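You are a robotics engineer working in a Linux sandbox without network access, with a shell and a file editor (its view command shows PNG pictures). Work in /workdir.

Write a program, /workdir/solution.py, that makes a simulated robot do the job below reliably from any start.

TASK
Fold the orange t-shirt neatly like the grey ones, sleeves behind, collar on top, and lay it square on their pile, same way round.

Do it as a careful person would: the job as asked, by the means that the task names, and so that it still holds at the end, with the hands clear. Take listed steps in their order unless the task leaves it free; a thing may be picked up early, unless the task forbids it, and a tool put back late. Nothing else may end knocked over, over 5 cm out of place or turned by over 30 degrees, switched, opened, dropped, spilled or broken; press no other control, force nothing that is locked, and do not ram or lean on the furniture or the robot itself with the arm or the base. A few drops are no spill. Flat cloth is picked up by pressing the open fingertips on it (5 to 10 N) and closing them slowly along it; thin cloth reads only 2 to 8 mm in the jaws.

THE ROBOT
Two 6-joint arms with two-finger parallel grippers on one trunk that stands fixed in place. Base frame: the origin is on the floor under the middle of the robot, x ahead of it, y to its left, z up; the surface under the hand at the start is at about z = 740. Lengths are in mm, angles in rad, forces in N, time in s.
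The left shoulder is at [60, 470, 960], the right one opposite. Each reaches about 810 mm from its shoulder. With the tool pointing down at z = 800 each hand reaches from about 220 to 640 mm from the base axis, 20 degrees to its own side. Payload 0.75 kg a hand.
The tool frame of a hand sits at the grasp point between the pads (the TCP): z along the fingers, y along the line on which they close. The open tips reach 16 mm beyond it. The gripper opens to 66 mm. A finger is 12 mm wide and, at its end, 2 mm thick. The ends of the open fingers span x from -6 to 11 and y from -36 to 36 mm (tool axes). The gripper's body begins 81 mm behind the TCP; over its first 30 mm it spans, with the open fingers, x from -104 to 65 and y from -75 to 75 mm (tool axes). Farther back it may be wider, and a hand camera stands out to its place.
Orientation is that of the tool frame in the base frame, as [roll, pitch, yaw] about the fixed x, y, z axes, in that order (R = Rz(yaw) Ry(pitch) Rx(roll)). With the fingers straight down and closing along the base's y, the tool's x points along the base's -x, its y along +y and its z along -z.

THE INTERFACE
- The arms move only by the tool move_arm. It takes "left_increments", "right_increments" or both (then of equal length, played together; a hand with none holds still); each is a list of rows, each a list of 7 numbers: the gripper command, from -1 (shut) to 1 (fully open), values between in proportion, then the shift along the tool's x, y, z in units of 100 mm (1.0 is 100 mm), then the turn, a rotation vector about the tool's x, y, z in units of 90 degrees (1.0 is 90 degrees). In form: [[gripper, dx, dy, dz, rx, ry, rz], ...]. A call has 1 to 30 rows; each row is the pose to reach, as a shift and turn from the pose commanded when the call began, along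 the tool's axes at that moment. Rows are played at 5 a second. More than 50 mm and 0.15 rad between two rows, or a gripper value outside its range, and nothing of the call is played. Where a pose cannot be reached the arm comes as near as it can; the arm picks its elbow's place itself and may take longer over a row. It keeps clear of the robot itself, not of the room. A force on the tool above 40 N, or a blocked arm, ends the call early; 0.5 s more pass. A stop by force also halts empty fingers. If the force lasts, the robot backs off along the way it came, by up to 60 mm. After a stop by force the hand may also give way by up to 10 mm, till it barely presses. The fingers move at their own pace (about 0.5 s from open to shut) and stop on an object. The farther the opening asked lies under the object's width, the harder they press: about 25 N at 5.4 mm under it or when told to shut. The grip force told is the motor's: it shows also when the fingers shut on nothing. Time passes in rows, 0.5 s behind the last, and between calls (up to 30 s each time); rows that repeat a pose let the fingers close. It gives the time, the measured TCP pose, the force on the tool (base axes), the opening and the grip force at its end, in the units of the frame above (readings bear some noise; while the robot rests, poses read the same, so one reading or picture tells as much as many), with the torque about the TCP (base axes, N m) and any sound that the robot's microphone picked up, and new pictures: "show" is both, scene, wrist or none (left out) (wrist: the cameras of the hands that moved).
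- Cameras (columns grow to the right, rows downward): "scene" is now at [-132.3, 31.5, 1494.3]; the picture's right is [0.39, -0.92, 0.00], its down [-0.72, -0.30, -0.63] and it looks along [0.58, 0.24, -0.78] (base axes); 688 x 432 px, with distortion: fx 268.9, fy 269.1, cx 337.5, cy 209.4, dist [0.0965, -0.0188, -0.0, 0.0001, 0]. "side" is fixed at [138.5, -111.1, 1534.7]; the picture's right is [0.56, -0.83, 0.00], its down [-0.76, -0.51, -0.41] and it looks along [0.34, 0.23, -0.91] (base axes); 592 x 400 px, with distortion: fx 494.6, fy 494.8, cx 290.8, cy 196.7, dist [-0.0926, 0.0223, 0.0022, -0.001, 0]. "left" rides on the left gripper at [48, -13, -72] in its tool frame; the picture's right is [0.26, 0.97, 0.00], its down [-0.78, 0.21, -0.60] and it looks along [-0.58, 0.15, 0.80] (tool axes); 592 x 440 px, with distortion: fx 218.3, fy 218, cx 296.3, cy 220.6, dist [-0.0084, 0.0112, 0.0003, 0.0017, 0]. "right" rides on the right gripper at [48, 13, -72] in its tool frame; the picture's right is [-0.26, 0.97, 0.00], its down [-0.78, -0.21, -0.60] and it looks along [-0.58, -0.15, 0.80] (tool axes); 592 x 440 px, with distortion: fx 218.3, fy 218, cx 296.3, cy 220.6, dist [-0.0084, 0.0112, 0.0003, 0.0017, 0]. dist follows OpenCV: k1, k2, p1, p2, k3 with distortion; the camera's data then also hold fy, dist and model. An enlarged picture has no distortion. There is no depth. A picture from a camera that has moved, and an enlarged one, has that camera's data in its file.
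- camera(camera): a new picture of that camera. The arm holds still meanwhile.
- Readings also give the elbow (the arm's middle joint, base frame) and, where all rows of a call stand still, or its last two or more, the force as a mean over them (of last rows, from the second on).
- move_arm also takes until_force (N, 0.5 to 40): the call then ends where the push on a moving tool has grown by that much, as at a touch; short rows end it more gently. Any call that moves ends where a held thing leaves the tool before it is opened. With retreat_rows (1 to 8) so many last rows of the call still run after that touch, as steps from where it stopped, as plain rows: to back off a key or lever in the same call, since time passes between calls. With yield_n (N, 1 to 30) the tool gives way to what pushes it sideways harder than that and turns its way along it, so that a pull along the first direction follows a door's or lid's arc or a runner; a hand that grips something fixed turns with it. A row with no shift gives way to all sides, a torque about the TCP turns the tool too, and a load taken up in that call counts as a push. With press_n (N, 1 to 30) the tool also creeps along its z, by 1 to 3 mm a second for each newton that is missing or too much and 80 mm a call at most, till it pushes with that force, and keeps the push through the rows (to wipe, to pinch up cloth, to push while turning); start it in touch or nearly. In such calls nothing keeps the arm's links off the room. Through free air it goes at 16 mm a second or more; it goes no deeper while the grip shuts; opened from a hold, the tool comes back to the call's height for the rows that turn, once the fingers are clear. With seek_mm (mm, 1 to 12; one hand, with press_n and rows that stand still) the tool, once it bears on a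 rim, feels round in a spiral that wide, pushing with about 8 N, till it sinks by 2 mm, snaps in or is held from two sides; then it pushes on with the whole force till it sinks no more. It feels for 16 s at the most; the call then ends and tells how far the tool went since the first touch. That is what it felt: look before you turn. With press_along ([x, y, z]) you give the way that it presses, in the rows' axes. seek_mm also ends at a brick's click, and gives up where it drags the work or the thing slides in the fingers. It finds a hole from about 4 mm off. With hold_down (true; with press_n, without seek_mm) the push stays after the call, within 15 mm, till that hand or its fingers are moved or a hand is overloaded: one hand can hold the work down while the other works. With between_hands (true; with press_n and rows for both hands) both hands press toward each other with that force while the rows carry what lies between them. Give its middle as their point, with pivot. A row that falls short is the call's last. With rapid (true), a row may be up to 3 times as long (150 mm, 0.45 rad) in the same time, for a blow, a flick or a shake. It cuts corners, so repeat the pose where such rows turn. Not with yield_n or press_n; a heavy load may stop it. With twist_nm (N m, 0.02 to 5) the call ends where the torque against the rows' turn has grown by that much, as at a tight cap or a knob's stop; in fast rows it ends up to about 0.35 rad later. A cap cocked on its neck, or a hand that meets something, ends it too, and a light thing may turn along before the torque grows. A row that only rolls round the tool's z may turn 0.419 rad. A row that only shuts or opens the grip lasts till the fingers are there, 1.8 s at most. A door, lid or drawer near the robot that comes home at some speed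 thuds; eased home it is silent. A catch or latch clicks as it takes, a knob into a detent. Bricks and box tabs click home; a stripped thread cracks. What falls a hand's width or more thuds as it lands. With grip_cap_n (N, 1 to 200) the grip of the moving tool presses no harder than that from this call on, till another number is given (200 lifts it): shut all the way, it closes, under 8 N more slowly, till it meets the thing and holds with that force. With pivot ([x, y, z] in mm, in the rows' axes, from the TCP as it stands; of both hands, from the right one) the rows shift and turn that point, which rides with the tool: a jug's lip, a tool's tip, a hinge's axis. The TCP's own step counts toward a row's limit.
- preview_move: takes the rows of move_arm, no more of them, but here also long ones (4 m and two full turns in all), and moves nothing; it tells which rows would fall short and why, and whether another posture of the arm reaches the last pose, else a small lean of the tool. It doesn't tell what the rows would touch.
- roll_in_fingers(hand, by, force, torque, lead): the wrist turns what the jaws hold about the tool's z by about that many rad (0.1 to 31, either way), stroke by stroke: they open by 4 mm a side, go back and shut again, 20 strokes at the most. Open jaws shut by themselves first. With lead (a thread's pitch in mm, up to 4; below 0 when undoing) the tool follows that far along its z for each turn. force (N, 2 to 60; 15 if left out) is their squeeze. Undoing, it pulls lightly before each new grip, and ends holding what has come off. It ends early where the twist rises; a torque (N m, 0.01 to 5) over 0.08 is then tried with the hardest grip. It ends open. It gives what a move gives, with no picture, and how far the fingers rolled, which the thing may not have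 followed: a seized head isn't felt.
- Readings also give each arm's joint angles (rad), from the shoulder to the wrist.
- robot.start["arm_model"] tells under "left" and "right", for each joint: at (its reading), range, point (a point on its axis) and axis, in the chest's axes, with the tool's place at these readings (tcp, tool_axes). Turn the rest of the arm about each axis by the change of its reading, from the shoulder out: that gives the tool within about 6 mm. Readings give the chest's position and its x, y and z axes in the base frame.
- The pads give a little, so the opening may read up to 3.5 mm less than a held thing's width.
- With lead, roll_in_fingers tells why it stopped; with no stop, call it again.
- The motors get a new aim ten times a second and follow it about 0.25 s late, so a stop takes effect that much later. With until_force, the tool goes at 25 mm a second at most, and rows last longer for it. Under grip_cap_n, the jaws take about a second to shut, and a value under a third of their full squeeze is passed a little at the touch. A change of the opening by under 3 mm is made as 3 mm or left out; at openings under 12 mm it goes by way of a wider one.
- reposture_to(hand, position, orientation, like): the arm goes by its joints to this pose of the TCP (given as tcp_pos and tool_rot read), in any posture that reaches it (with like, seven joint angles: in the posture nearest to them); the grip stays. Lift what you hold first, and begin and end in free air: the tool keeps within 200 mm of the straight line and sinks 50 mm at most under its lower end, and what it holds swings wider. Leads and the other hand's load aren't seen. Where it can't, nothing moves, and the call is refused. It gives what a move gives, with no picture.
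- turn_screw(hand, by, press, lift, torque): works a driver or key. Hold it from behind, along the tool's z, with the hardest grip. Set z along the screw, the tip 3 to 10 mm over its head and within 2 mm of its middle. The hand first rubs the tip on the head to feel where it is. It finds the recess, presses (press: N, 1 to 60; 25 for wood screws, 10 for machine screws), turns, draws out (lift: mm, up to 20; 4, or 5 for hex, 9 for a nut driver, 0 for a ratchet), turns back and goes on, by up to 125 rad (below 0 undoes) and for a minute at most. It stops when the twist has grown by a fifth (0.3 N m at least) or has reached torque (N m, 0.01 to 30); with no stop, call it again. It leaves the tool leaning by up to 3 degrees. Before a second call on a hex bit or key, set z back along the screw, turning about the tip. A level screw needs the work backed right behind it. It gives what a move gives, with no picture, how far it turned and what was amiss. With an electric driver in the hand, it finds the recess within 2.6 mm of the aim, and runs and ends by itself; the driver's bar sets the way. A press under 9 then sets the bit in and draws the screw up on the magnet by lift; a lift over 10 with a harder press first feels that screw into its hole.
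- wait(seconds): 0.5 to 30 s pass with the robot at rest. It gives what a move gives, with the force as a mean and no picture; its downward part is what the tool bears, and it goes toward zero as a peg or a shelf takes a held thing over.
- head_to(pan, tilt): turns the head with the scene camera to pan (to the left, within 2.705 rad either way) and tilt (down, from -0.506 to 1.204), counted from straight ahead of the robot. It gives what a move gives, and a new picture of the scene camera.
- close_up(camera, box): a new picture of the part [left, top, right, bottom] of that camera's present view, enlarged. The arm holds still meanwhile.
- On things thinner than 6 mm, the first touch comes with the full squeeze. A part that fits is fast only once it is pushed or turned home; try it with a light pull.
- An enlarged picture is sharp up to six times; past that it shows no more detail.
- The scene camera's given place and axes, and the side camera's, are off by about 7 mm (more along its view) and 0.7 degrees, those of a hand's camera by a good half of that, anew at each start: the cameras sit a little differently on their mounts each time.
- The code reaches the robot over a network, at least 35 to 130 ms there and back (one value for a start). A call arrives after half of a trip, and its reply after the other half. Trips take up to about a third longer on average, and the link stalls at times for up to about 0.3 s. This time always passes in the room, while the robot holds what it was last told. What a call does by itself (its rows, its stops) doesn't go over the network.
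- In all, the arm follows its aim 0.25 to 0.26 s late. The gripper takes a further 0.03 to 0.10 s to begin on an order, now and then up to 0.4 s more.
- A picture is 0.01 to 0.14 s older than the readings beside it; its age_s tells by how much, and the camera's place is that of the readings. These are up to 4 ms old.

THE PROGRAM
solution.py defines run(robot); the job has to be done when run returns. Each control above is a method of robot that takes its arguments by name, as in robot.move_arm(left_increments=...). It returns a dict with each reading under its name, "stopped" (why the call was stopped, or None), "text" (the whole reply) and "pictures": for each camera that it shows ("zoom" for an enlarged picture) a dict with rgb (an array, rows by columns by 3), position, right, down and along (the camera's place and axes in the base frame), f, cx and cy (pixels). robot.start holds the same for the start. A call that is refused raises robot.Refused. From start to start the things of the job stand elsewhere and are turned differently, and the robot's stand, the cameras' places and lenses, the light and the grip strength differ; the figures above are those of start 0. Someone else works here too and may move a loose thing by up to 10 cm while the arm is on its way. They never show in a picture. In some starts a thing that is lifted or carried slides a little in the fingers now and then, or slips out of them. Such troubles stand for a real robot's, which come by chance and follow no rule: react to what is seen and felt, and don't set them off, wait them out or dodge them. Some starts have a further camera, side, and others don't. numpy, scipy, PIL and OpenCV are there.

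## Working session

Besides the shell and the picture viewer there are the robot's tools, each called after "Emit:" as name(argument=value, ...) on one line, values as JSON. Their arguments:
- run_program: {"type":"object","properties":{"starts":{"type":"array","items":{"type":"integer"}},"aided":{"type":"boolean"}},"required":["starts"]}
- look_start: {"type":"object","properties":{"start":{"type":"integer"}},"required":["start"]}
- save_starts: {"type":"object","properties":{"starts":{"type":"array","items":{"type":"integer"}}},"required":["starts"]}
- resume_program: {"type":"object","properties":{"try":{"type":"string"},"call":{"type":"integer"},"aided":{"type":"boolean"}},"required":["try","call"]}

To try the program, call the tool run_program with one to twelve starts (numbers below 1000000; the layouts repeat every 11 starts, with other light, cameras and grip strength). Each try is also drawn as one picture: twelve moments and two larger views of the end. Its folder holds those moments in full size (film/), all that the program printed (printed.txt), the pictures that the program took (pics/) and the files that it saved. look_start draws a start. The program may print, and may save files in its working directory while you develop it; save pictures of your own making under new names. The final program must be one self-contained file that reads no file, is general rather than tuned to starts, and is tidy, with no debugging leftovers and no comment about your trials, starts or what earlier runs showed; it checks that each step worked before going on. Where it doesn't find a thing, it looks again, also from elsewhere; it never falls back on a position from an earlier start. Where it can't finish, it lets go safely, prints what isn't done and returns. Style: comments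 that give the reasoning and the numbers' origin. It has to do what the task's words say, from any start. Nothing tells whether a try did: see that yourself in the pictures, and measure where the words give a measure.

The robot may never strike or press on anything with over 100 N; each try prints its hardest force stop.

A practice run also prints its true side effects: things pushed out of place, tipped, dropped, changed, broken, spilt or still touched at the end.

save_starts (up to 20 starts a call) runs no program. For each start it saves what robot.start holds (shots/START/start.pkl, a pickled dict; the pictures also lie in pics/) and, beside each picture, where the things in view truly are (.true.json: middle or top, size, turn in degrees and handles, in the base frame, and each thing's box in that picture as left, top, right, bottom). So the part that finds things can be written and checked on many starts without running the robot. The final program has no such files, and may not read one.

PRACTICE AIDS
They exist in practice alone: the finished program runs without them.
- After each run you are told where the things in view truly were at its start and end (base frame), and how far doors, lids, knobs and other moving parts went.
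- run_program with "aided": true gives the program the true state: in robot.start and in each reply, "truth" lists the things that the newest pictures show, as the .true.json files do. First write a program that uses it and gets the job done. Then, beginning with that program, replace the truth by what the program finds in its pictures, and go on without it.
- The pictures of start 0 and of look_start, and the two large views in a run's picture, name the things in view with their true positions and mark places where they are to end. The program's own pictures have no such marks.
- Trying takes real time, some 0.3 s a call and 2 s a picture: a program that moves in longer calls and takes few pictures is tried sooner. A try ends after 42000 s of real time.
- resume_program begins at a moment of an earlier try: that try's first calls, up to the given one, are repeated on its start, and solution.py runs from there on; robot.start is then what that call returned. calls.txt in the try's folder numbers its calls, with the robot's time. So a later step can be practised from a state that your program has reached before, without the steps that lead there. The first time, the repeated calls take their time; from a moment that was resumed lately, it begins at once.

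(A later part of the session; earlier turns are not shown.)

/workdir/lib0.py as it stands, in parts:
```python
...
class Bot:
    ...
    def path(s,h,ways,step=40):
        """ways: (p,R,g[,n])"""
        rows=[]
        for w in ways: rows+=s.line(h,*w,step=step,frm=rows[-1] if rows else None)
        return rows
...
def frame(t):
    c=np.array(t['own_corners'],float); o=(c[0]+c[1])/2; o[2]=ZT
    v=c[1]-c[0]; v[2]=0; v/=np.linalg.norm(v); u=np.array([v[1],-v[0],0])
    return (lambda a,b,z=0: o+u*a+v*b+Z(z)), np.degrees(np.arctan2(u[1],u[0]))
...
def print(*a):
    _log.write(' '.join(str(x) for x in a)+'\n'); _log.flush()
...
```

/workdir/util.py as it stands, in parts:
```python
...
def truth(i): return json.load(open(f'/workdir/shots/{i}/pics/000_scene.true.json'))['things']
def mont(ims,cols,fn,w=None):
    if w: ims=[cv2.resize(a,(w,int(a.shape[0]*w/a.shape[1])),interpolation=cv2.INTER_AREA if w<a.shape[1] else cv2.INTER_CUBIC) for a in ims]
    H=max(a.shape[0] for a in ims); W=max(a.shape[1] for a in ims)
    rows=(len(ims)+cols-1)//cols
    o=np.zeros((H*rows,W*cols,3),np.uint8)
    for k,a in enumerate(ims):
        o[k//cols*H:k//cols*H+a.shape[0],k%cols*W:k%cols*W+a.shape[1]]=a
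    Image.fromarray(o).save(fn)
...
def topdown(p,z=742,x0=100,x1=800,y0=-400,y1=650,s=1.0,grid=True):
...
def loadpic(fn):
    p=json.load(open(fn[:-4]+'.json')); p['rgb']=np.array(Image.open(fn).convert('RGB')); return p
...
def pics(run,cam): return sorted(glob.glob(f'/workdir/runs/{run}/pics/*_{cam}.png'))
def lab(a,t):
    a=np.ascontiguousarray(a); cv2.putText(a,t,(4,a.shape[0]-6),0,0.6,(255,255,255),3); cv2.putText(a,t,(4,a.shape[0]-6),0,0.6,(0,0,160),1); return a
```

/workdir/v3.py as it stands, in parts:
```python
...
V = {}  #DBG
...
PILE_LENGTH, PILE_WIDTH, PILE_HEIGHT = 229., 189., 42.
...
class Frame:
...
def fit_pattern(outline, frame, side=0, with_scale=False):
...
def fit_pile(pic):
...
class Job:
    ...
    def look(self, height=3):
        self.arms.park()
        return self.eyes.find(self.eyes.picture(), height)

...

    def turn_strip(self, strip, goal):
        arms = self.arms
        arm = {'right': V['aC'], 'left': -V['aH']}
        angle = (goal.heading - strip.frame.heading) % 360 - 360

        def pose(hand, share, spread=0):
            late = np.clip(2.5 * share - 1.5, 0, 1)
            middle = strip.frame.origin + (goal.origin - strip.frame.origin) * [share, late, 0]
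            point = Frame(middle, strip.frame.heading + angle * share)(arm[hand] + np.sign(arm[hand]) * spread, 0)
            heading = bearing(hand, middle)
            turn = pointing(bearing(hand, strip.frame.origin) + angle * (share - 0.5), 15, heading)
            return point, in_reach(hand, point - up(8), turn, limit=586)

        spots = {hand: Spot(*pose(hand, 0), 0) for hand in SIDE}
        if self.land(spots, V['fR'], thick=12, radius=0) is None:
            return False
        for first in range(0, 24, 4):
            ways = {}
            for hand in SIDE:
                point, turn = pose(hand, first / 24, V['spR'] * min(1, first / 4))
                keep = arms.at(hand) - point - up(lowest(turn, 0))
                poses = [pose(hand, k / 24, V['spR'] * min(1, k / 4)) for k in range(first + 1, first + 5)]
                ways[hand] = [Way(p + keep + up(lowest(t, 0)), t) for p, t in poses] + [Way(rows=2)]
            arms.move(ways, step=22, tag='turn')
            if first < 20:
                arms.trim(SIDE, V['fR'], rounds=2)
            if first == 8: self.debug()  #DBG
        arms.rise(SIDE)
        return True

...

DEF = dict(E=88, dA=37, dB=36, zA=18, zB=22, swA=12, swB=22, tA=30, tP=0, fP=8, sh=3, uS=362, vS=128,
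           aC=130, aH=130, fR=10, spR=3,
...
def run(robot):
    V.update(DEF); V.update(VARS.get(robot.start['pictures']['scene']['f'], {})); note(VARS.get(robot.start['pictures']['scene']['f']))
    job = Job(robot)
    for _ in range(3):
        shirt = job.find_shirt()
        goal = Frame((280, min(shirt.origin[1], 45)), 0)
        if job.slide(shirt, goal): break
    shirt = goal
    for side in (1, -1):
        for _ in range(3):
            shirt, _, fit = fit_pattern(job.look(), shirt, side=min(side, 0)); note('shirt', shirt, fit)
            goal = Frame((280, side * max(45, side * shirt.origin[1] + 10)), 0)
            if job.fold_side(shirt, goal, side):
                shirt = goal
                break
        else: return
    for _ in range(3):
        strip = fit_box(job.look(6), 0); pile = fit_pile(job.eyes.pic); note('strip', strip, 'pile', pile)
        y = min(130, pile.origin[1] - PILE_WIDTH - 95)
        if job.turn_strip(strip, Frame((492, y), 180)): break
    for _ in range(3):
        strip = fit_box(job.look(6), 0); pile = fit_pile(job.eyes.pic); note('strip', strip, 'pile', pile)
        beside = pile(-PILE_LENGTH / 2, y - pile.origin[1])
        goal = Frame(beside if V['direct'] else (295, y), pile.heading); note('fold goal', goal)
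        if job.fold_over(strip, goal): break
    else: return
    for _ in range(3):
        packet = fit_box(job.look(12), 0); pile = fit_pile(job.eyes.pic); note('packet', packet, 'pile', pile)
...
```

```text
above    t=6.2 l p=[609.8 216.8 761.9] e=[0. 0. 0.] tilt=20 F=[0. 0. 7.] w=
above    t=6.2 r p=[623.2 -38.9 764.2] e=[0. 0. 0.] tilt=38 F=[0. 0. 7.] w=
   miss left [0. 0. 0.]
   miss right [ 0. -0.  0.]
scene shift [0. 0. 0.] {'left': array([0., 0., 0.]), 'right': array([0., 0.
slide    t=10.5 l p=[644.4 169.8 739.9] e=[ 0. -0.  0.] tilt=20 F=[0. 0. 7.
slide    t=10.5 r p=[643.6 -86.7 742.2] e=[0. 0. 0.] tilt=38 F=[0. 0. 7.] w
rise     t=12.0 l p=[608.8 188.1 839.9] e=[0. 0. 0.] tilt=20 F=[0. 0. 7.] w
rise     t=12.0 r p=[ 610.1 -108.6  842.2] e=[0. 0. 0.] tilt=38 F=[0. 0. 7.
park     t=14.9 l p=[ 330.  540. 1000.] e=[0. 0. 0.] tilt=0 F=[0. 0. 7.] w=
park     t=14.9 r p=[ 330. -440. 1000.] e=[0. 0. 0.] tilt=0 F=[0. 0. 7.] w=
shirt F(280,45,0.0) 1
   corner left [0. 0. 0.]
   corner right [0. 0. 0.]
above    t=19.2 l p=[618.4 291.6 761. ] e=[0. 0. 0.] tilt=4 F=[0. 0. 7.] w=
above    t=19.2 r p=[288.8 204.1 766.6] e=[0. 0. 0.] tilt=49 F=[0. 0. 7.] w
   miss left [ 0. -0.  0.]
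   miss right [-0. -0.  0.]
pinch    t=24.9 l p=[609.3 265.1 765. ] e=[0. 0. 0.] tilt=4 F=[0. 0. 7.] w=
pinch    t=24.9 r p=[310.6 185.8 770.6] e=[0. 0. 0.] tilt=49 F=[0. 0. 7.] w
drag     t=26.4 l p=[610.3 278.  759. ] e=[0. 0. 0.] tilt=0 F=[0. 0. 7.] w=
drag     t=26.4 r p=[308.3 197.7 759. ] e=[0. 0. 0.] tilt=35 F=[0. 0. 7.] w
arc      t=29.5 l p=[610.3  14.  763. ] e=[0. 0. 0.] tilt=40 F=[0. 0. 7.] w
arc      t=29.5 r p=[308.3  88.3 759. ] e=[0. 0. 0.] tilt=10 F=[0. 0. 7.] w
release  t=32.0 r p=[306.2  64.3 918.9] e=[0. 0. 0.] tilt=10 F=[0. 0. 7.] w
release  t=32.0 l p=[576.3  21.5 907.6] e=[-0.  0.  0.] tilt=40 F=[0. 0. 7.
park     t=35.3 l p=[ 330.  540. 1000.] e=[0. 0. 0.] tilt=0 F=[0. 0. 7.] w=
park     t=35.3 r p=[ 330. -440. 1000.] e=[0. 0. 0.] tilt=0 F=[0. 0. 7.] w=
shirt F(280,55,0.0) 1
   corner left [0. 0. 0.]
   corner right [0. 0. 0.]
above    t=39.6 l p=[ 288.8 -104.1  762.6] e=[-0.  0.  0.] tilt=14 F=[0. 0.
above    t=39.6 r p=[ 618.4 -191.6  762.6] e=[-0.  0.  0.] tilt=14 F=[0. 0.
   miss left [ 0. -0.  0.]
   miss right [ 0. -0.  0.]
pinch    t=45.3 l p=[310.6 -85.8 766.6] e=[-0.  0.  0.] tilt=14 F=[0. 0. 7.
pinch    t=45.3 r p=[ 609.3 -165.1  766.6] e=[-0.  0.  0.] tilt=14 F=[0. 0.
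drag     t=47.2 l p=[ 308.3 -187.7  759. ] e=[-0.  0.  0.] tilt=32 F=[0. 0.
drag     t=47.2 r p=[ 610.3 -268.   759. ] e=[-0.  0. -0.] tilt=0 F=[0. 0. 
arc      t=50.3 l p=[308.3 -78.3 759. ] e=[-0.  0.  0.] tilt=10 F=[0. 0. 7.
arc      t=50.3 r p=[610.3  -4.  763. ] e=[0. 0. 0.] tilt=43 F=[0. 0. 7.] w
release  t=52.8 l p=[306.2 -54.3 918.9] e=[-0.  0.  0.] tilt=10 F=[0. 0. 7.
release  t=52.8 r p=[574.6 -13.7 905.2] e=[0. 0. 0.] tilt=43 F=[0. 0. 7.] w
park     t=56.3 l p=[ 330.  540. 1000.] e=[ 0.  0. -0.] tilt=0 F=[0. 0. 7.]
park     t=56.3 r p=[ 330. -440. 1000.] e=[-0.  0. -0.] tilt=0 F=[0. 0. 7.]
strip Box(frame=F(503,-45,1.0), length=448, width=180) pile F(361,460,4.0)
above    t=61.2 l p=[373.  -47.3 771. ] e=[-0.  0.  0.] tilt=15 F=[0. 0. 7.
above    t=61.2 r p=[633.  -42.7 771.5] e=[-0.  0.  0.] tilt=38 F=[0. 0. 7.
turn     t=71.7 l p=[385.   19.8 733.1] e=[0. 0. 0.] tilt=15 F=[0. 0. 7.] w
turn     t=71.7 r p=[ 617.3 -109.8  733.4] e=[-0.  0. -0.] tilt=22 F=[0. 0.
turn     t=76.4 l p=[431.5  69.4 729.6] e=[0. 0. 0.] tilt=15 F=[0. 0. 7.] w
turn     t=76.4 r p=[ 567.2 -159.4  729.6] e=[-0.  0. -0.] tilt=15 F=[0. 0.
turn     t=80.9 l p=[496.3  88.  725.7] e=[0. 0. 0.] tilt=15 F=[0. 0. 7.] w
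turn     t=80.9 r p=[ 498.7 -178.   725.7] e=[-0.  0. -0.] tilt=15 F=[0. 0.
turn     t=85.8 l p=[561.5  99.7 721.1] e=[0. 0. 0.] tilt=15 F=[0. 0. 7.] w
turn     t=85.8 r p=[ 429.8 -131.4  721. ] e=[-0.  0.  0.] tilt=15 F=[0. 0.
turn     t=91.1 l p=[608.8 123.9 715.9] e=[ 0. -0.  0.] tilt=18 F=[0. 0. 7.
turn     t=91.1 r p=[378.8  -9.8 715.7] e=[-0.  0.  0.] tilt=15 F=[0. 0. 7.
turn     t=96.4 l p=[625.  130.  711.3] e=[ 0. -0.  0.] tilt=21 F=[0. 0. 7.
turn     t=96.4 r p=[359.  130.  711.5] e=[0. 0. 0.] tilt=24 F=[0. 0. 7.] w
rise     t=97.9 l p=[590.7 150.6 811.3] e=[0. 0. 0.] tilt=21 F=[0. 0. 7.] w
rise     t=97.9 r p=[341.2  94.2 811.5] e=[0. 0. 0.] tilt=24 F=[0. 0. 7.] w
park     t=102.2 l p=[ 330.  540. 1000.] e=[ 0.  0. -0.] tilt=0 F=[0. 0. 7.
park     t=102.2 r p=[ 330. -440. 1000.] e=[-0.  0. -0.] tilt=0 F=[0. 0. 7.
strip Box(frame=F(490,130,-3.0), length=448, width=180) pile F(361,460,4.0)
fold goal F(270,123,4.0)
   shoulder left 14.0
   shoulder right 14.0
above    t=106.1 l p=[296.8 208.2 770.2] e=[ 0.  0. -0.] tilt=22 F=[0. 0. 7
above    t=106.1 r p=[289.7  72.4 770.2] e=[-0.  0.  0.] tilt=22 F=[0. 0. 7
   miss left [-0. -0.  0.]
   miss right [ 0. -0.  0.]
pinch    t=111.8 l p=[330.8 206.4 772.6] e=[ 0.  0. -0.] tilt=22 F=[0. 0. 7
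pinch    t=111.8 r p=[323.7  70.6 772.6] e=[-0.  0.  0.] tilt=22 F=[0. 0. 7
   grasp 58.00000000000006 back -19.75032430179639 height 248
lift     t=115.1 l p=[244.9 195.3 989. ] e=[-0.  0. -0.] tilt=22 F=[0. 0. 7
lift     t=115.1 r p=[255.3  47.6 989. ] e=[0. 0. 0.] tilt=22 F=[0. 0. 7.] 
lay      t=119.0 l p=[441.2 209.  769. ] e=[0. 0. 0.] tilt=29 F=[0. 0. 7.] 
lay      t=119.0 r p=[451.5  61.3 769. ] e=[0. 0. 0.] tilt=36 F=[0. 0. 7.] 
release  t=121.5 l p=[471.5 237.4 921. ] e=[-0.  0.  0.] tilt=29 F=[0. 0. 7
release  t=121.5 r p=[474.5  22.5 916.3] e=[0. 0. 0.] tilt=38 F=[0. 0. 7.] 
park     t=124.8 l p=[ 330.  540. 1000.] e=[-0.  0. -0.] tilt=0 F=[0. 0. 7.
park     t=124.8 r p=[ 330. -440. 1000.] e=[-0.  0. -0.] tilt=0 F=[0. 0. 7.
packet Box(frame=F(410,130,2.0), length=230, width=190) pile F(361,460,4.0)
above    t=128.1 l p=[410. 130. 781.] e=[0. 0. 0.] tilt=0 F=[0. 0. 7.] w=66
shove    t=132.6 l p=[378.2 190.2 743.6] e=[ 0.  0. -0.] tilt=0 F=[0. 0. 7.
rise     t=134.1 l p=[348.2 216.6 843.6] e=[ 0.  0. -0.] tilt=0 F=[0. 0. 7.
park     t=136.4 l p=[ 330.  540. 1000.] e=[-0.  0. -0.] tilt=0 F=[0. 0. 7.
packet Box(frame=F(383,191,2.0), length=230, width=190) pile F(361,460,4.0)
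above    t=139.1 l p=[379.8 278.3 782.3] e=[ 0.  0. -0.] tilt=10 F=[0. 0. 7
   miss left [-0.  0.  0.]
pinch    t=144.8 l p=[380.9 244.8 782.7] e=[ 0.  0. -0.] tilt=10 F=[0. 0. 7
   pinched at 1.169410463485926e-13 38.00000000000014
X1       t=147.5 l p=[365.5 395.7 843. ] e=[-0.  0. -0.] tilt=20 F=[0. 0. 7
X2       t=150.6 l p=[356.5 524.8 799. ] e=[ 0.  0. -0.] tilt=20 F=[0. 0. 7
release  t=153.1 l p=[353.7 563.7 955.8] e=[-0.  0. -0.] tilt=20 F=[0. 0. 7
park     t=154.4 l p=[ 330.  540. 1000.] e=[-0.  0. -0.] tilt=0 F=[0. 0. 7.
placed Box(frame=F(373,471,6.0), length=230, width=190) [13. 10.]
above    t=156.5 l p=[373.3 470.9 823. ] e=[ 0.  0. -0.] tilt=0 F=[0. 0. 7.
shove    t=160.4 l p=[358.  457.3 785.6] e=[ 0.  0. -0.] tilt=0 F=[0. 0. 7.
rise     t=161.9 l p=[318.  459.  885.6] e=[-0.  0. -0.] tilt=0 F=[0. 0. 7.
park     t=163.4 l p=[ 330.  540. 1000.] e=[-0.  0. -0.] tilt=0 F=[0. 0. 7.
placed Box(frame=F(364,460,2.0), length=230, width=190) [ 3. -0.]
real	0m11.318s
user	0m10.692s
sys	0m1.398s
```

```bash
cd /workdir; python3 - <<'EOF'
s=open('v3.py').read()
s=s.replace("""    def turn_strip(self, strip, goal):
        arms = self.arms
        arm = {'right': V['aC'], 'left': -V['aH']}
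        angle = (goal.heading - strip.frame.heading) % 360 - 360
""","""    def turn_strip(self, strip, goal, side):
        arms = self.arms
        arm = dict(zip(('left', 'right')[::side], (V['aC'], -V['aH'])))
        angle = side * 180 - strip.frame.heading
""")
s=s.replace("""            late = np.clip(2.5 * share - 1.5, 0, 1)
""","""            late = np.clip(2.5 * share - 1.5, 0, 1) if side < 0 else np.clip(2.5 * share, 0, 1)
""")
s=s.replace("goal = Frame((280, min(shirt.origin[1], 45)), 0)","goal = Frame((280, shirt.origin[1]), 0)")
s=s.replace("""    for side in (1, -1):
        for _ in range(3):
            shirt, _, fit = fit_pattern(job.look(), shirt, side=min(side, 0))""","""    last = 1 if shirt.origin[1] > V['ys'] else -1
    for side in (-last, last):
        for _ in range(3):
            shirt, _, fit = fit_pattern(job.look(), shirt, side=side * (side == last))""")
s=s.replace("""        y = min(130, pile.origin[1] - PILE_WIDTH - 95)
        if job.turn_strip(strip, Frame((492, y), 180)): break""","""        y = min(130, pile.origin[1] - PILE_WIDTH - 95) if last < 0 else -30
        if job.turn_strip(strip, Frame((492, y), 180), last): break""")
s=s.replace("DEF = dict(E=88,","DEF = dict(ys=10, E=88,")
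open('v3.py','w').write(s)
EOF
python3 fake3.py v3 10,21,32,9,2,1;python3 fake3.py v3 9 v | grep  "above\|turn\|lift\|lay" | cut -c1-75; python3 - <<'EOF'
from util import *
for i in range(11):
    T=truth(i); print(i,np.mean(T[0]['own_corners'][:2],0)[:2],T[1]['centre'][:2],T[1]['yaw'])
EOF
python3 - <<'EOF'
import os,sys
os.chdir('/workdir/tmp'); sys.path.insert(0,'/workdir')
from util import *
import v3
for s in (0,1,2,4,9,10,76):
    L=pics(f'008_start{s}','zoom'); print(s,[v3.fit_pile(loadpic(f)) for f in L[:7]],truth(s)[1]['centre'])
EOF
```

```text
10 166 ['   grasp 52.00000000000017 back 24.522342226794848 height 292']
21 167 ['   grasp 52.00000000000006 back -44.99314628203761 height 232']
32 149 ['   grasp 52.00000000000023 back 24.522342226794848 height 292']
9 164 ['STEEP left 57 [633.  -42.7 733. ]', 'STEEP left 57 [633.  -42.7 733. ]', '   grasp 58.00000000000017 back -30.88417237860165 height 238']
2 168 ['   grasp 52.000000000000114 back -7.476650020429597 height 266']
1 185 ['STEEP left 57 [633.  -42.7 733. ]', 'STEEP left 57 [633.  -42.7 733. ]', '   grasp 52.00000000000023 back -44.93832906395582 height 232']
above    t=6.2 l p=[609.8 216.8 761.5] e=[0. 0. 0.] tilt=17 F=[0. 0. 7.] w=
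above    t=6.2 r p=[623.2 -38.9 764.3] e=[0. 0. 0.] tilt=39 F=[0. 0. 7.] w=
above    t=19.0 l p=[288.8 -89.1 762.1] e=[-0.  0.  0.] tilt=10 F=[0. 0. 7.
above    t=19.0 r p=[ 618.4 -176.6  762.9] e=[0. 0. 0.] tilt=16 F=[0. 0. 7.
above    t=39.8 l p=[618.4 201.6 762.3] e=[0. 0. 0.] tilt=12 F=[0. 0. 7.] w
above    t=39.8 r p=[288.8 114.1 763.1] e=[ 0.  0. -0.] tilt=16 F=[0. 0. 7.
above    t=61.6 l p=[633.  -42.7 771.9] e=[0. 0. 0.] tilt=72 F=[0. 0. 7.] w
above    t=61.6 r p=[373.  -47.3 771. ] e=[ 0.  0. -0.] tilt=15 F=[0. 0. 7.
turn     t=72.3 l p=[615.4  29.4 734. ] e=[0. 0. 0.] tilt=36 F=[0. 0. 7.] w
turn     t=72.3 r p=[ 387.  -106.9  733.1] e=[ 0.  0. -0.] tilt=15 F=[0. 0.
turn     t=77.6 l p=[564.5  83.4 729.6] e=[0. 0. 0.] tilt=15 F=[0. 0. 7.] w
turn     t=77.6 r p=[ 434.2 -148.4  729.6] e=[ 0.  0. -0.] tilt=15 F=[0. 0.
turn     t=82.1 l p=[496.3 103.  725.7] e=[0. 0. 0.] tilt=15 F=[0. 0. 7.] w
turn     t=82.1 r p=[ 498.7 -163.   725.7] e=[ 0.  0. -0.] tilt=15 F=[0. 0.
turn     t=86.6 l p=[428.5  84.8 721.1] e=[0. 0. 0.] tilt=15 F=[0. 0. 7.] w
turn     t=86.6 r p=[ 562.8 -144.8  721.1] e=[ 0.  0. -0.] tilt=15 F=[0. 0.
turn     t=91.5 l p=[378.5  36.2 716. ] e=[0. 0. 0.] tilt=15 F=[0. 0. 7.] w
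turn     t=91.5 r p=[609.2 -96.2 716.4] e=[0. 0. 0.] tilt=22 F=[0. 0. 7.] w
turn     t=96.8 l p=[359.  -30.  710.6] e=[0. 0. 0.] tilt=15 F=[0. 0. 7.] w
turn     t=96.8 r p=[625.  -30.  710.9] e=[0. 0. 0.] tilt=39 F=[0. 0. 7.] w
above    t=106.5 l p=[296.8 208.2 770.2] e=[ 0.  0. -0.] tilt=22 F=[0. 0. 7
above    t=106.5 r p=[289.7  72.4 770.2] e=[ 0. -0. -0.] tilt=22 F=[0. 0. 7
lift     t=116.1 l p=[245.   34.9 979. ] e=[ 0.  0. -0.] tilt=22 F=[0. 0. 7
lift     t=116.1 r p=[ 255.3 -112.8  979. ] e=[-0. -0. -0.] tilt=22 F=[0. 0
lay      t=119.8 l p=[452.4  49.4 769. ] e=[0. 0. 0.] tilt=29 F=[0. 0. 7.] 
lay      t=119.8 r p=[462.7 -98.3 769. ] e=[ 0.  0. -0.] tilt=29 F=[0. 0. 7
above    t=128.7 l p=[410. 130. 781.] e=[ 0.  0. -0.] tilt=0 F=[0. 0. 7.] w
above    t=139.7 l p=[379.8 278.3 782.3] e=[ 0.  0. -0.] tilt=10 F=[0. 0. 7
above    t=157.1 l p=[373.3 470.9 823. ] e=[-0.  0. -0.] tilt=0 F=[0. 0. 7.
0 [211.5  45. ] [369.0, 414.0] -87.0
1 [206.   39.5] [364.0, 461.0] -87.0
2 [214.  -52.5] [362.0, 358.0] -88.0
3 [197.   41.5] [332.0, 424.0] -89.0
4 [186.5  33.5] [373.0, 429.0] -87.0
5 [197.  45.] [336.0, 409.0] -91.0
6 [212.5  86.5] [385.0, 475.0] -89.0
7 [186.5 -20.5] [342.0, 379.0] -87.0
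8 [223.5 -35.5] [345.0, 372.0] -86.0
9 [255.  70.] [361.0, 460.0] -86.0
10 [208.5  -7.5] [335.0, 375.0] -89.0
0 [F(355,415,2.3), F(355,415,2.2), F(355,414,2.2), F(355,415,2.3), F(355,415,2.2), F(355,415,2.2), F(355,415,2.3)] [369.0, 414.0, 771.0]
1 [F(347,456,2.7), F(347,456,2.8), F(347,455,2.7), F(347,455,2.8)] [364.0, 461.0, 771.0]
2 [F(342,365,2.3), F(342,365,2.3), F(342,365,2.3), F(342,364,2.3), F(342,365,2.3)] [362.0, 358.0, 771.0]
4 [F(352,431,2.6), F(352,431,2.6), F(352,431,2.6), F(352,431,2.6)] [373.0, 429.0, 771.0]
9 [F(357,463,4.0), F(357,463,3.8), F(357,463,4.0), F(357,463,3.9), F(357,463,3.9), F(357,463,3.9), F(357,463,3.9)] [361.0, 460.0, 771.0]
10 [F(324,361,0.9), F(324,361,0.8), F(324,361,0.8), F(324,360,0.8), F(324,361,0.9), F(324,361,0.9), F(324,361,0.8)] [335.0, 375.0, 771.0]
76 [F(324,350,1.8), F(324,350,1.9), F(324,350,1.8), F(324,350,1.9), F(323,350,1.9), F(323,350,1.9), F(323,350,1.8)] [335.0, 375.0, 771.0]
```

```bash
cd /workdir; python3 - <<'EOF'
s=open('v3.py').read()
s=s.replace("""        y = min(130, pile.origin[1] - PILE_WIDTH - 95) if last < 0 else -30
""","""        last = 1 if strip.frame.origin[1] > 0 else -1
        y = min(130, pile.origin[1] - PILE_WIDTH - 95) if last < 0 else -30
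""")
open('v3.py','w').write(s)
EOF
python3 fake3.py v3 10,9 && cp v3.py solution.py
```

```text
10 166 ['   grasp 52.00000000000017 back 24.522342226794848 height 292']
9 164 ['   grasp 58.000000000000256 back -19.75032430179639 height 248']
/workdir/v3.py:323: RuntimeWarning: invalid value encountered in arccos
  for h in rows: p, R = self.measured(h); note(f"{tag:8s} t={L['t']:.1f} {h[0]} p={p} e={p-self.aim[h].point} tilt={np.degrees(np.arccos(-R.apply([0,0,1])[2])):.0f} F={np.array(L.get(h+'_mean force') or L[h+'_wrist_force'])} w={L[h+'_width']} ff={L[h+'_finger_force']}")  #DBG
```

Emit:
run_program(starts=[10,21,32,43,54,65,76,4,9,1,2,0], aided=true)

```text
start 10: the program ran to its end; ended at 175 s after 120 calls; force stops 0; side effects: none; picture: runs/009_start10/film.png
truly, at the start (base frame, mm): orange t-shirt middle [440.0, -12.0, 742.0], its own corners (two of the hem, then the upper outer ends) [[205.0, -174.0, 742.0], [212.0, 159.0, 742.0], [560.0, 238.0, 743.0], [550.0, -267.0, 743.0]], the middle of its top edge [643.0, -16.0, 742.0], 100% lying open; folded grey t-shirt middle [335.0, 375.0, 771.0], turned -89.0 degrees; folded grey t-shirt middle [345.0, 379.0, 750.0], turned -91.0 degrees
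truly, at the end (base frame, mm): orange t-shirt middle [320.0, 367.0, 795.0], its own corners (two of the hem, then the upper outer ends) [[416.0, 365.0, 791.0], [414.0, 339.0, 791.0], [318.0, 398.0, 799.0], [312.0, 437.0, 795.0]], the middle of its top edge [426.0, 365.0, 791.0], 25% lying open; folded grey t-shirt middle [335.0, 375.0, 771.0], turned -89.0 degrees; folded grey t-shirt middle [345.0, 379.0, 750.0], turned -91.0 degrees

start 21: the program ran to its end; ended at 210 s after 137 calls; force stops 0; side effects: tee pile is still touched; picture: runs/009_start21/film.png
truly, at the start (base frame, mm): orange t-shirt middle [440.0, -12.0, 742.0], its own corners (two of the hem, then the upper outer ends) [[205.0, -174.0, 742.0], [212.0, 159.0, 742.0], [560.0, 238.0, 743.0], [550.0, -267.0, 743.0]], the middle of its top edge [643.0, -16.0, 742.0], 100% lying open; folded grey t-shirt middle [335.0, 375.0, 771.0], turned -89.0 degrees; folded grey t-shirt middle [345.0, 379.0, 750.0], turned -91.0 degrees
truly, at the end (base frame, mm): orange t-shirt middle [345.0, 358.0, 785.0], its own corners (two of the hem, then the upper outer ends) [[470.0, 340.0, 758.0], [447.0, 280.0, 757.0], [422.0, 386.0, 789.0], [284.0, 460.0, 784.0]], the middle of its top edge [386.0, 428.0, 783.0], 31% lying open; folded grey t-shirt middle [303.0, 387.0, 771.0], turned -69.0 degrees; folded grey t-shirt middle [318.0, 397.0, 750.0], turned -75.0 degrees

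start 32: the program ran to its end; ended at 179 s after 118 calls; force stops 0; side effects: none; picture: runs/009_start32/film.png
truly, at the start (base frame, mm): orange t-shirt middle [440.0, -12.0, 742.0], its own corners (two of the hem, then the upper outer ends) [[205.0, -174.0, 742.0], [212.0, 159.0, 742.0], [560.0, 238.0, 743.0], [550.0, -267.0, 743.0]], the middle of its top edge [643.0, -16.0, 742.0], 100% lying open; folded grey t-shirt middle [335.0, 375.0, 771.0], turned -89.0 degrees; folded grey t-shirt middle [345.0, 379.0, 750.0], turned -91.0 degrees
truly, at the end (base frame, mm): orange t-shirt middle [313.0, 370.0, 794.0], its own corners (two of the hem, then the upper outer ends) [[388.0, 354.0, 794.0], [405.0, 345.0, 791.0], [327.0, 432.0, 803.0], [283.0, 459.0, 782.0]], the middle of its top edge [406.0, 374.0, 786.0], 22% lying open; folded grey t-shirt middle [339.0, 415.0, 771.0], turned -95.0 degrees; folded grey t-shirt middle [348.0, 393.0, 750.0], turned -92.0 degrees

start 43: the program ran to its end; ended at 210 s after 134 calls; force stops 0; side effects: none; picture: runs/009_start43/film.png
truly, at the start (base frame, mm): orange t-shirt middle [440.0, -12.0, 742.0], its own corners (two of the hem, then the upper outer ends) [[206.0, -174.0, 742.0], [212.0, 159.0, 742.0], [560.0, 238.0, 743.0], [550.0, -266.0, 743.0]], the middle of its top edge [643.0, -16.0, 742.0], 100% lying open; folded grey t-shirt middle [335.0, 375.0, 771.0], turned -89.0 degrees; folded grey t-shirt middle [345.0, 379.0, 750.0], turned -91.0 degrees
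truly, at the end (base frame, mm): orange t-shirt middle [349.0, 387.0, 775.0], its own corners (two of the hem, then the upper outer ends) [[410.0, 270.0, 758.0], [381.0, 255.0, 754.0], [388.0, 358.0, 773.0], [345.0, 536.0, 789.0]], the middle of its top edge [445.0, 453.0, 784.0], 36% lying open; folded grey t-shirt middle [358.0, 478.0, 771.0], turned -95.0 degrees; folded grey t-shirt middle [367.0, 467.0, 722.0], turned -94.0 degrees

start 54: the program ran to its end; ended at 202 s after 140 calls; force stops 0; side effects: none; picture: runs/009_start54/film.png
truly, at the start (base frame, mm): orange t-shirt middle [440.0, -12.0, 742.0], its own corners (two of the hem, then the upper outer ends) [[205.0, -174.0, 742.0], [212.0, 159.0, 742.0], [560.0, 238.0, 743.0], [550.0, -267.0, 743.0]], the middle of its top edge [643.0, -16.0, 742.0], 100% lying open; folded grey t-shirt middle [335.0, 375.0, 771.0], turned -89.0 degrees; folded grey t-shirt middle [345.0, 379.0, 750.0], turned -91.0 degrees
truly, at the end (base frame, mm): orange t-shirt middle [319.0, 369.0, 794.0], its own corners (two of the hem, then the upper outer ends) [[411.0, 370.0, 795.0], [394.0, 304.0, 783.0], [325.0, 417.0, 795.0], [328.0, 325.0, 795.0]], the middle of its top edge [423.0, 366.0, 794.0], 24% lying open; folded grey t-shirt middle [339.0, 414.0, 771.0], turned -93.0 degrees; folded grey t-shirt middle [345.0, 380.0, 750.0], turned -91.0 degrees

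start 65: the program ran to its end; ended at 214 s after 157 calls; force stops 0; side effects: none; picture: runs/009_start65/film.png
truly, at the start (base frame, mm): orange t-shirt middle [440.0, -12.0, 742.0], its own corners (two of the hem, then the upper outer ends) [[206.0, -174.0, 742.0], [212.0, 159.0, 742.0], [560.0, 238.0, 743.0], [550.0, -266.0, 743.0]], the middle of its top edge [643.0, -16.0, 742.0], 100% lying open; folded grey t-shirt middle [335.0, 375.0, 771.0], turned -89.0 degrees; folded grey t-shirt middle [345.0, 379.0, 750.0], turned -91.0 degrees
truly, at the end (base frame, mm): orange t-shirt middle [322.0, 357.0, 799.0], its own corners (two of the hem, then the upper outer ends) [[400.0, 405.0, 806.0], [424.0, 325.0, 799.0], [316.0, 419.0, 792.0], [281.0, 343.0, 789.0]], the middle of its top edge [424.0, 414.0, 811.0], 23% lying open; folded grey t-shirt middle [335.0, 376.0, 771.0], turned -89.0 degrees; folded grey t-shirt middle [345.0, 380.0, 750.0], turned -91.0 degrees

start 76: the program ran to its end; ended at 176 s after 126 calls; force stops 0; side effects: none; picture: runs/009_start76/film.png
truly, at the start (base frame, mm): orange t-shirt middle [440.0, -12.0, 742.0], its own corners (two of the hem, then the upper outer ends) [[205.0, -174.0, 742.0], [212.0, 159.0, 742.0], [560.0, 238.0, 743.0], [550.0, -267.0, 743.0]], the middle of its top edge [643.0, -16.0, 742.0], 100% lying open; folded grey t-shirt middle [335.0, 375.0, 771.0], turned -89.0 degrees; folded grey t-shirt middle [345.0, 379.0, 750.0], turned -91.0 degrees
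truly, at the end (base frame, mm): orange t-shirt middle [363.0, 397.0, 775.0], its own corners (two of the hem, then the upper outer ends) [[431.0, 269.0, 760.0], [370.0, 266.0, 752.0], [413.0, 356.0, 772.0], [403.0, 520.0, 785.0]], the middle of its top edge [463.0, 461.0, 784.0], 37% lying open; folded grey t-shirt middle [385.0, 476.0, 771.0], turned -102.0 degrees; folded grey t-shirt middle [382.0, 456.0, 750.0], turned -98.0 degrees

start 4: the program ran to its end; ended at 200 s after 130 calls; force stops 0; side effects: none; picture: runs/009_start4/film.png
truly, at the start (base frame, mm): orange t-shirt middle [418.0, 38.0, 742.0], its own corners (two of the hem, then the upper outer ends) [[190.0, -133.0, 742.0], [183.0, 200.0, 742.0], [528.0, 293.0, 743.0], [538.0, -212.0, 743.0]], the middle of its top edge [621.0, 42.0, 742.0], 100% lying open; folded grey t-shirt middle [373.0, 429.0, 771.0], turned -87.0 degrees; folded grey t-shirt middle [384.0, 435.0, 750.0], turned -90.0 degrees
truly, at the end (base frame, mm): orange t-shirt middle [361.0, 423.0, 789.0], its own corners (two of the hem, then the upper outer ends) [[443.0, 445.0, 789.0], [438.0, 399.0, 796.0], [421.0, 442.0, 799.0], [374.0, 373.0, 783.0]], the middle of its top edge [463.0, 433.0, 789.0], 24% lying open; folded grey t-shirt middle [382.0, 496.0, 771.0], turned -92.0 degrees; folded grey t-shirt middle [390.0, 453.0, 750.0], turned -91.0 degrees

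start 9: the program ran to its end; ended at 214 s after 142 calls; force stops 0; side effects: none; picture: runs/009_start9/film.png
truly, at the start (base frame, mm): orange t-shirt middle [486.0, 80.0, 742.0], its own corners (two of the hem, then the upper outer ends) [[262.0, -96.0, 742.0], [248.0, 236.0, 742.0], [590.0, 337.0, 743.0], [612.0, -167.0, 743.0]], the middle of its top edge [689.0, 89.0, 742.0], 100% lying open; folded grey t-shirt middle [361.0, 460.0, 771.0], turned -86.0 degrees; folded grey t-shirt middle [374.0, 466.0, 750.0], turned -89.0 degrees
truly, at the end (base frame, mm): orange t-shirt middle [335.0, 444.0, 796.0], its own corners (two of the hem, then the upper outer ends) [[446.0, 461.0, 790.0], [449.0, 420.0, 788.0], [340.0, 371.0, 798.0], [318.0, 416.0, 799.0]], the middle of its top edge [410.0, 487.0, 804.0], 26% lying open; folded grey t-shirt middle [362.0, 460.0, 771.0], turned -86.0 degrees; folded grey t-shirt middle [374.0, 466.0, 750.0], turned -89.0 degrees

start 1: the program ran to its end; ended at 195 s after 128 calls; force stops 0; side effects: none; picture: runs/009_start1/film.png
truly, at the start (base frame, mm): orange t-shirt middle [436.0, 63.0, 742.0], its own corners (two of the hem, then the upper outer ends) [[223.0, -126.0, 742.0], [189.0, 205.0, 742.0], [525.0, 325.0, 743.0], [576.0, -177.0, 743.0]], the middle of its top edge [638.0, 83.0, 742.0], 100% lying open; folded grey t-shirt middle [364.0, 461.0, 771.0], turned -87.0 degrees; folded grey t-shirt middle [375.0, 467.0, 750.0], turned -90.0 degrees
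truly, at the end (base frame, mm): orange t-shirt middle [365.0, 458.0, 795.0], its own corners (two of the hem, then the upper outer ends) [[446.0, 474.0, 799.0], [447.0, 441.0, 799.0], [391.0, 470.0, 786.0], [385.0, 442.0, 795.0]], the middle of its top edge [466.0, 454.0, 791.0], 25% lying open; folded grey t-shirt middle [361.0, 497.0, 771.0], turned -85.0 degrees; folded grey t-shirt middle [375.0, 471.0, 750.0], turned -89.0 degrees

start 2: the program ran to its end; ended at 168 s after 118 calls; force stops 0; side effects: none; picture: runs/009_start2/film.png
truly, at the start (base frame, mm): orange t-shirt middle [445.0, -39.0, 742.0], its own corners (two of the hem, then the upper outer ends) [[223.0, -219.0, 742.0], [205.0, 114.0, 742.0], [546.0, 219.0, 743.0], [574.0, -285.0, 743.0]], the middle of its top edge [648.0, -28.0, 742.0], 100% lying open; folded grey t-shirt middle [362.0, 358.0, 771.0], turned -88.0 degrees; folded grey t-shirt middle [373.0, 363.0, 750.0], turned -90.0 degrees
truly, at the end (base frame, mm): orange t-shirt middle [323.0, 385.0, 772.0], its own corners (two of the hem, then the upper outer ends) [[421.0, 347.0, 770.0], [408.0, 278.0, 755.0], [376.0, 371.0, 769.0], [355.0, 500.0, 783.0]], the middle of its top edge [397.0, 448.0, 783.0], 36% lying open; folded grey t-shirt middle [300.0, 491.0, 771.0], turned -80.0 degrees; folded grey t-shirt middle [317.0, 477.0, 723.0], turned -82.0 degrees

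start 0: the program ran to its end; ended at 163 s after 120 calls; force stops 0; side effects: none; picture: runs/009_start0/film.png
truly, at the start (base frame, mm): orange t-shirt middle [443.0, 36.0, 742.0], its own corners (two of the hem, then the upper outer ends) [[205.0, -121.0, 742.0], [218.0, 211.0, 742.0], [568.0, 283.0, 743.0], [548.0, -221.0, 743.0]], the middle of its top edge [646.0, 28.0, 742.0], 100% lying open; folded grey t-shirt middle [369.0, 414.0, 771.0], turned -87.0 degrees; folded grey t-shirt middle [380.0, 419.0, 750.0], turned -90.0 degrees
truly, at the end (base frame, mm): orange t-shirt middle [371.0, 401.0, 792.0], its own corners (two of the hem, then the upper outer ends) [[467.0, 408.0, 791.0], [459.0, 362.0, 796.0], [394.0, 395.0, 786.0], [368.0, 428.0, 798.0]], the middle of its top edge [453.0, 385.0, 798.0], 25% lying open; folded grey t-shirt middle [367.0, 442.0, 771.0], turned -88.0 degrees; folded grey t-shirt middle [379.0, 426.0, 750.0], turned -90.0 degrees
```

```bash
cd /workdir; for s in 10 21 32 43 54 65 76 4 9 1 2 0; do echo "== $s $(head -1 runs/009_start$s/log.txt)"; grep -h "^shirt\|^strip\|^packet\|^placed\|MISSED\|CUT\|STEEP\|^fold goal" runs/009_start$s/log.txt | sed 's/np.float64//g; s/\([0-9]\.[0-9][0-9]\)[0-9]*/\1/g; s/Box(frame=//; s/length=//; s/width=//; s/pile F([^)]*)//' | cut -c1-110 | tr '\n' '|'; echo; grep -h changed runs/009_start$s/log.txt | awk '{printf $2" "}'; echo; done
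cat > m3.py <<'EOF'
"""zoom that precedes a log line, for all starts: m3.py RUN pattern k box z cols"""
import sys,re
from util import *
def zooms(d):
    L=sorted(glob.glob(d+'/pics/*_zoom.png')); i=-1; out=[]
    for l in open(d+'/log.txt'):
        if l.startswith('TRUTH orange') or l.startswith('ZOOM'): i+=1
        elif i>=0 and not l.startswith('TRUTH'): out.append((l,L[min(i,len(L)-1)]))
    return out
if __name__=='__main__':
    run,pat,k=sys.argv[1],sys.argv[2],int(sys.argv[3]); box=[int(a) for a in sys.argv[4].split(',')]; z=float(sys.argv[5]); cols=int(sys.argv[6])
    ims=[]
    for d in sorted(glob.glob(f'runs/{run}_start*'),key=lambda d:int(d.split('start')[1])):
        F=[f for l,f in zooms(d) if re.match(pat,l)]
        try: p=loadpic(F[k])
        except IndexError: continue
        s=1560/cols/(box[3]-box[2])
        ims.append(lab(topdown(p,z=z,x0=box[0],x1=box[1],y0=box[2],y1=box[3],s=s,grid=False),d.split('start')[1]))
    mont(ims,cols,sys.argv[7] if len(sys.argv)>7 else 'tmp/a.png')
EOF
python3 m3.py 009 strip 0 250,760,-170,170 748 6 tmp/a.png; python3 m3.py 009 strip 1 230,760,-170,250 748 6 tmp/b.png;  python3 m3.py 009 packet 0 200,580,-170,280 752 4 tmp/c.png
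```

```text
== 10 {}
shirt F(197,-12,-1.6) 0.97 0.79|shirt F(284,-24,1.5) 0.99|shirt F(282,40,-0.6) 0.92|strip F(495,-39,-0.1), (438.18), (164.04)) |strip F(482,73,-3.5), (450.90), (162.09)) |fold goal F(218,81,0.7)|packet F(351,85,-0.6), (221.39), (163.20)) |placed F(331,344,-4.9), (215.30), (187.66)) [  1.3 -21.9]|placed F(330,354,-3.2), (215.24), (190.48)) [  0.6 -12. ]|
0 0 0 0 0 0 0 
== 21 {'direct': 0, 'tF': 0, 'aC': 165, 'aH': 165, 'hX': 75, 'tP': 4}
shirt F(209,0,-0.9) 0.98 0.90|shirt F(278,-7,0.6) 0.99|shirt F(276,42,-0.2) 1.0|strip F(502,-35,-0.2), (446.92), (174.25)) |strip F(501,52,-1.7), (457.84), (172.36)) |fold goal F(295,73,1.3)|packet F(429,70,6.6), (231.52), (184.70)) |packet F(341,86,1.1), (224.52), (186.36)) |placed F(333,279,-96.7), (337.72), (175.14)) [ -3.6 -78.2]|placed F(343,337,-71.8), (334.32), (157.97)) [  7.7 -20.2]|
0 25 30 0 0 0 0 0 
== 32 {'tF': 35, 'bulge': 30, 'fR': 7, 'tE': 40, 'tA': 10}
shirt F(218,-8,-1.2) 0.99 0.79|shirt F(275,-13,0.4) 1.0|shirt F(270,42,-1.7) 1.0|strip F(487,-38,-0.3), (441.52), (156.61)) |strip F(462,69,-1.6), (456.30), (155.79)) |fold goal F(211,78,1.0)|packet F(339,79,-1.1), (223.88), (165.36)) |placed F(313,337,-4.5), (222.43), (175.76)) [ -8.  -26.8]|placed F(317,350,-12.4), (229.53), (177.82)) [ -4.  -13.6]|
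34 70 72 45 0 337 0 
== 43 {'direct': 0, 'tF': 35, 'swF': 30, 'aC': 165, 'tE': 0, 'tP': 4, 'sh': -2}
shirt F(204,-7,-1.4) 0.98 0.79|shirt F(282,-23,2.1) 0.97|shirt F(277,41,-0.9) 1.0|strip F(497,-40,-0.2), (438.98), (175.10)) |strip F(504,57,-3.7), (449.80), (172.44)) |fold goal F(295,77,0.8)|packet F(413,59,0.5), (240.95), (189.57)) |packet F(350,92,1.1), (227.25), (192.86)) |placed F(350,273,56.6), (349.79), (148.41)) [  8.5 -88.3]|placed F(361,358,-92.1), (367.90), (169.89)) [20.7 -3.5]|
151 126 30 158 548 565 326 0 
== 54 {'tF': 0, 'swF': 30, 'bulge': 0, 'hX': 45, 'hX2': 20, 'tA': 45}
shirt F(188,3,-1.4) 0.97 0.79|shirt F(285,-9,1.5) 0.88|shirt F(276,41,-0.8) 0.99|strip F(493,-40,0.6), (437.63), (163.35)) |strip F(484,35,-3.0), (446.02), (160.38)) |fold goal F(219,69,0.3)|packet F(364,67,-14.6), (228.50), (163.35)) |packet F(324,88,10.3), (215.38), (168.05)) |packet F(332,83,2.6), (214.73), (169.00)) |placed F(324,338,-5.1), (225.42), (194.20)) [ -7.1 -15.2]|placed F(329,345,-3.3), (220.56), (190.56)) [-2.  -8.5]|
0 0 0 0 0 0 0 0 0 
== 65 {'direct': 0, 'inS': 14, 'dS': 32, 'tS': 6, 'fR': 14, 'dX': 45, 'hX2': 50, 'fP': 10}
shirt F(226,-21,-2.2) 1.00 0.92|shirt F(275,-47,2.8) 0.94|shirt F(285,58,-1.6) 0.80|STEEP right 56 [611.5  60.7 763. ]|CUT None ['t: 72.2', 'right hand out of reach, approached as far as the arm can: row 4 (row 4: joint 2 at its |strip F(491,-43,-3.9), (442.63), (166.72)) |strip F(521,-32,-0.1), (463.01), (156.42)) |fold goal F(295,46,0.4)|packet F(424,38,-10.0), (230.86), (190.97)) |packet F(341,59,-10.4), (247.66), (192.63)) |packet F(337,60,-8.7), (244.85), (192.56)) |placed F(356,293,19.7), (245.82), (159.98)) [ 15.1 -36.6]|placed F(354,309,22.1), (234.47), (165.38)) [ 13.1 -20.4]|
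0 0 0 0 0 0 0 0 0 0 
== 76 {'inS': 14, 'tS': 6, 'aC': 165, 'aH': 150, 'dX': 30, 'tE': 40, 'hX': 75, 'tP': 4, 'tA': 45}
shirt F(207,-31,-0.9) 0.99 0.79|shirt F(282,-34,0.3) 0.98|shirt F(277,41,-1.0) 1.0|CUT None ['t: 66.7', 'right hand out of reach, approached as far as the arm can: row 4 (row 4: joint 2 at its |strip F(495,-38,-1.1), (437.70), (179.00)) |strip F(508,24,-1.4), (453.80), (177.00)) |fold goal F(227,61,1.9)|packet F(358,49,3.0), (226.99), (202.40)) |placed F(335,263,76.8), (361.78), (167.84)) [  0.3 -85.8]|placed F(361,355,-107.3), (374.51), (171.59)) [29.5  5.9]|
129 184 220 124 92 0 0 
== 4 {'direct': 0, 'bulge': 30, 'zF': 40, 'spR': 8, 'tE': -15}
shirt F(171,41,1.3) 0.98 0.79|shirt F(283,39,0.7) 0.93|shirt F(277,-46,2.5) 0.80|strip F(494,37,0.8), (435.96), (168.90)) |strip F(488,-6,-2.4), (446.13), (168.16)) |fold goal F(295,-30,2.5)|packet F(425,-36,8.0), (228.54), (172.26)) |packet F(371,159,3.9), (225.11), (172.04)) |placed F(348,406,1.9), (229.78), (183.59)) [-13.7 -26.9]|placed F(355,426,-0.0), (228.91), (187.05)) [-6.8 -6.5]|
0 0 0 0 0 0 0 0 
== 9 {'spS': 6, 'dS': 44, 'swF': 10, 'hX2': 55, 'tP': 4, 'tA': 10}
shirt F(259,74,3.1) 0.99 1.0|shirt F(262,82,-0.3) 1.0|MISSED ['left']|CUT None ['t: 59.2', 'left hand out of reach, approached as far as the arm can: row 8 (row 8: the arm would me|shirt F(265,-40,2.2) 0.94|strip F(488,39,1.0), (442.48), (160.39)) |CUT None ['t: 108.2', "left joints allow a turn about the tool's z of: [3.49, -2.44]", "right joints allow a t|strip F(471,-36,3.6), (451.78), (156.86)) |fold goal F(260,-37,3.9)|CUT None ['t: 157.8', "left joints allow a turn about the tool's z of: [2.09, -3.84]", "right joints allow a t|packet F(387,-45,5.4), (227.22), (167.92)) |packet F(357,173,0.6), (230.01), (170.70)) |placed F(333,434,-8.9), (218.74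), (196.46)) [-10.1 -20.6]|placed F(333,440,-7.2), (222.85), (192.83)) [ -9.5 -14.3]|
0 0 0 0 0 50 0 0 
== 1 {'direct': 0, 'zF': 20, 'opF': 40, 'opX': 50, 'swB': 30, 'fP': 10}
shirt F(196,35,6.2) 0.99 0.83|shirt F(282,52,-2.2) 0.98|shirt F(276,-42,1.0) 0.85|strip F(495,24,-1.0), (438.87), (184.78)) |strip F(532,-13,-4.6), (447.43), (180.27)) |fold goal F(295,-30,2.6)|packet F(422,-24,2.2), (225.57), (181.83)) |packet F(384,194,5.1), (222.40), (190.04)) |placed F(373,428,37.8), (268.20), (164.57)) [ -0.3 -40.5]|placed F(377,456,24.3), (242.61), (181.27)) [  5.1 -12.6]|
0 0 0 0 0 502 46 0 
== 2 {'tF': 35, 'opF': 40, 'swF': 5, 'aC': 165, 'swX': 28, 'sh': -2}
shirt F(199,-42,3.5) 0.98 0.87|shirt F(281,-35,-1.2) 0.96|shirt F(276,45,-2.5) 0.88|strip F(494,-38,0.1), (439.02), (168.07)) |strip F(488,90,0.2), (451.65), (167.30)) |fold goal F(250,76,2.1)|packet F(375,79,3.1), (221.99), (183.46)) |placed F(357,283,-99.0), (359.54), (147.47)) [ -0.3 -81. ]|placed F(312,385,-88.7), (365.05), (158.65)) [-41.4  22.7]|
25 104 61 0 357 224 0 
== 0 {'direct': 0, 'tF': 0, 'opF': 16, 'swF': 28, 'opX': 20, 'swX': 25, 'tP': 4}
shirt F(203,51,-2.3) 0.98 0.86|shirt F(281,44,1.0) 0.99|shirt F(269,-47,4.1) 0.86|strip F(482,34,-2.7), (437.47), (184.10)) |strip F(513,-23,-7.9), (449.35), (184.20)) |fold goal F(295,-30,2.1)|packet F(417,-29,2.5), (219.38), (184.44)) |packet F(379,145,5.6), (222.64), (184.57)) |placed F(365,388,26.7), (267.60), (172.71)) [ -5.3 -28.7]|placed F(377,405,9.3), (241.44), (193.26)) [  7.9 -11.9]|
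0 57 0 0 0 0 0 0 
```

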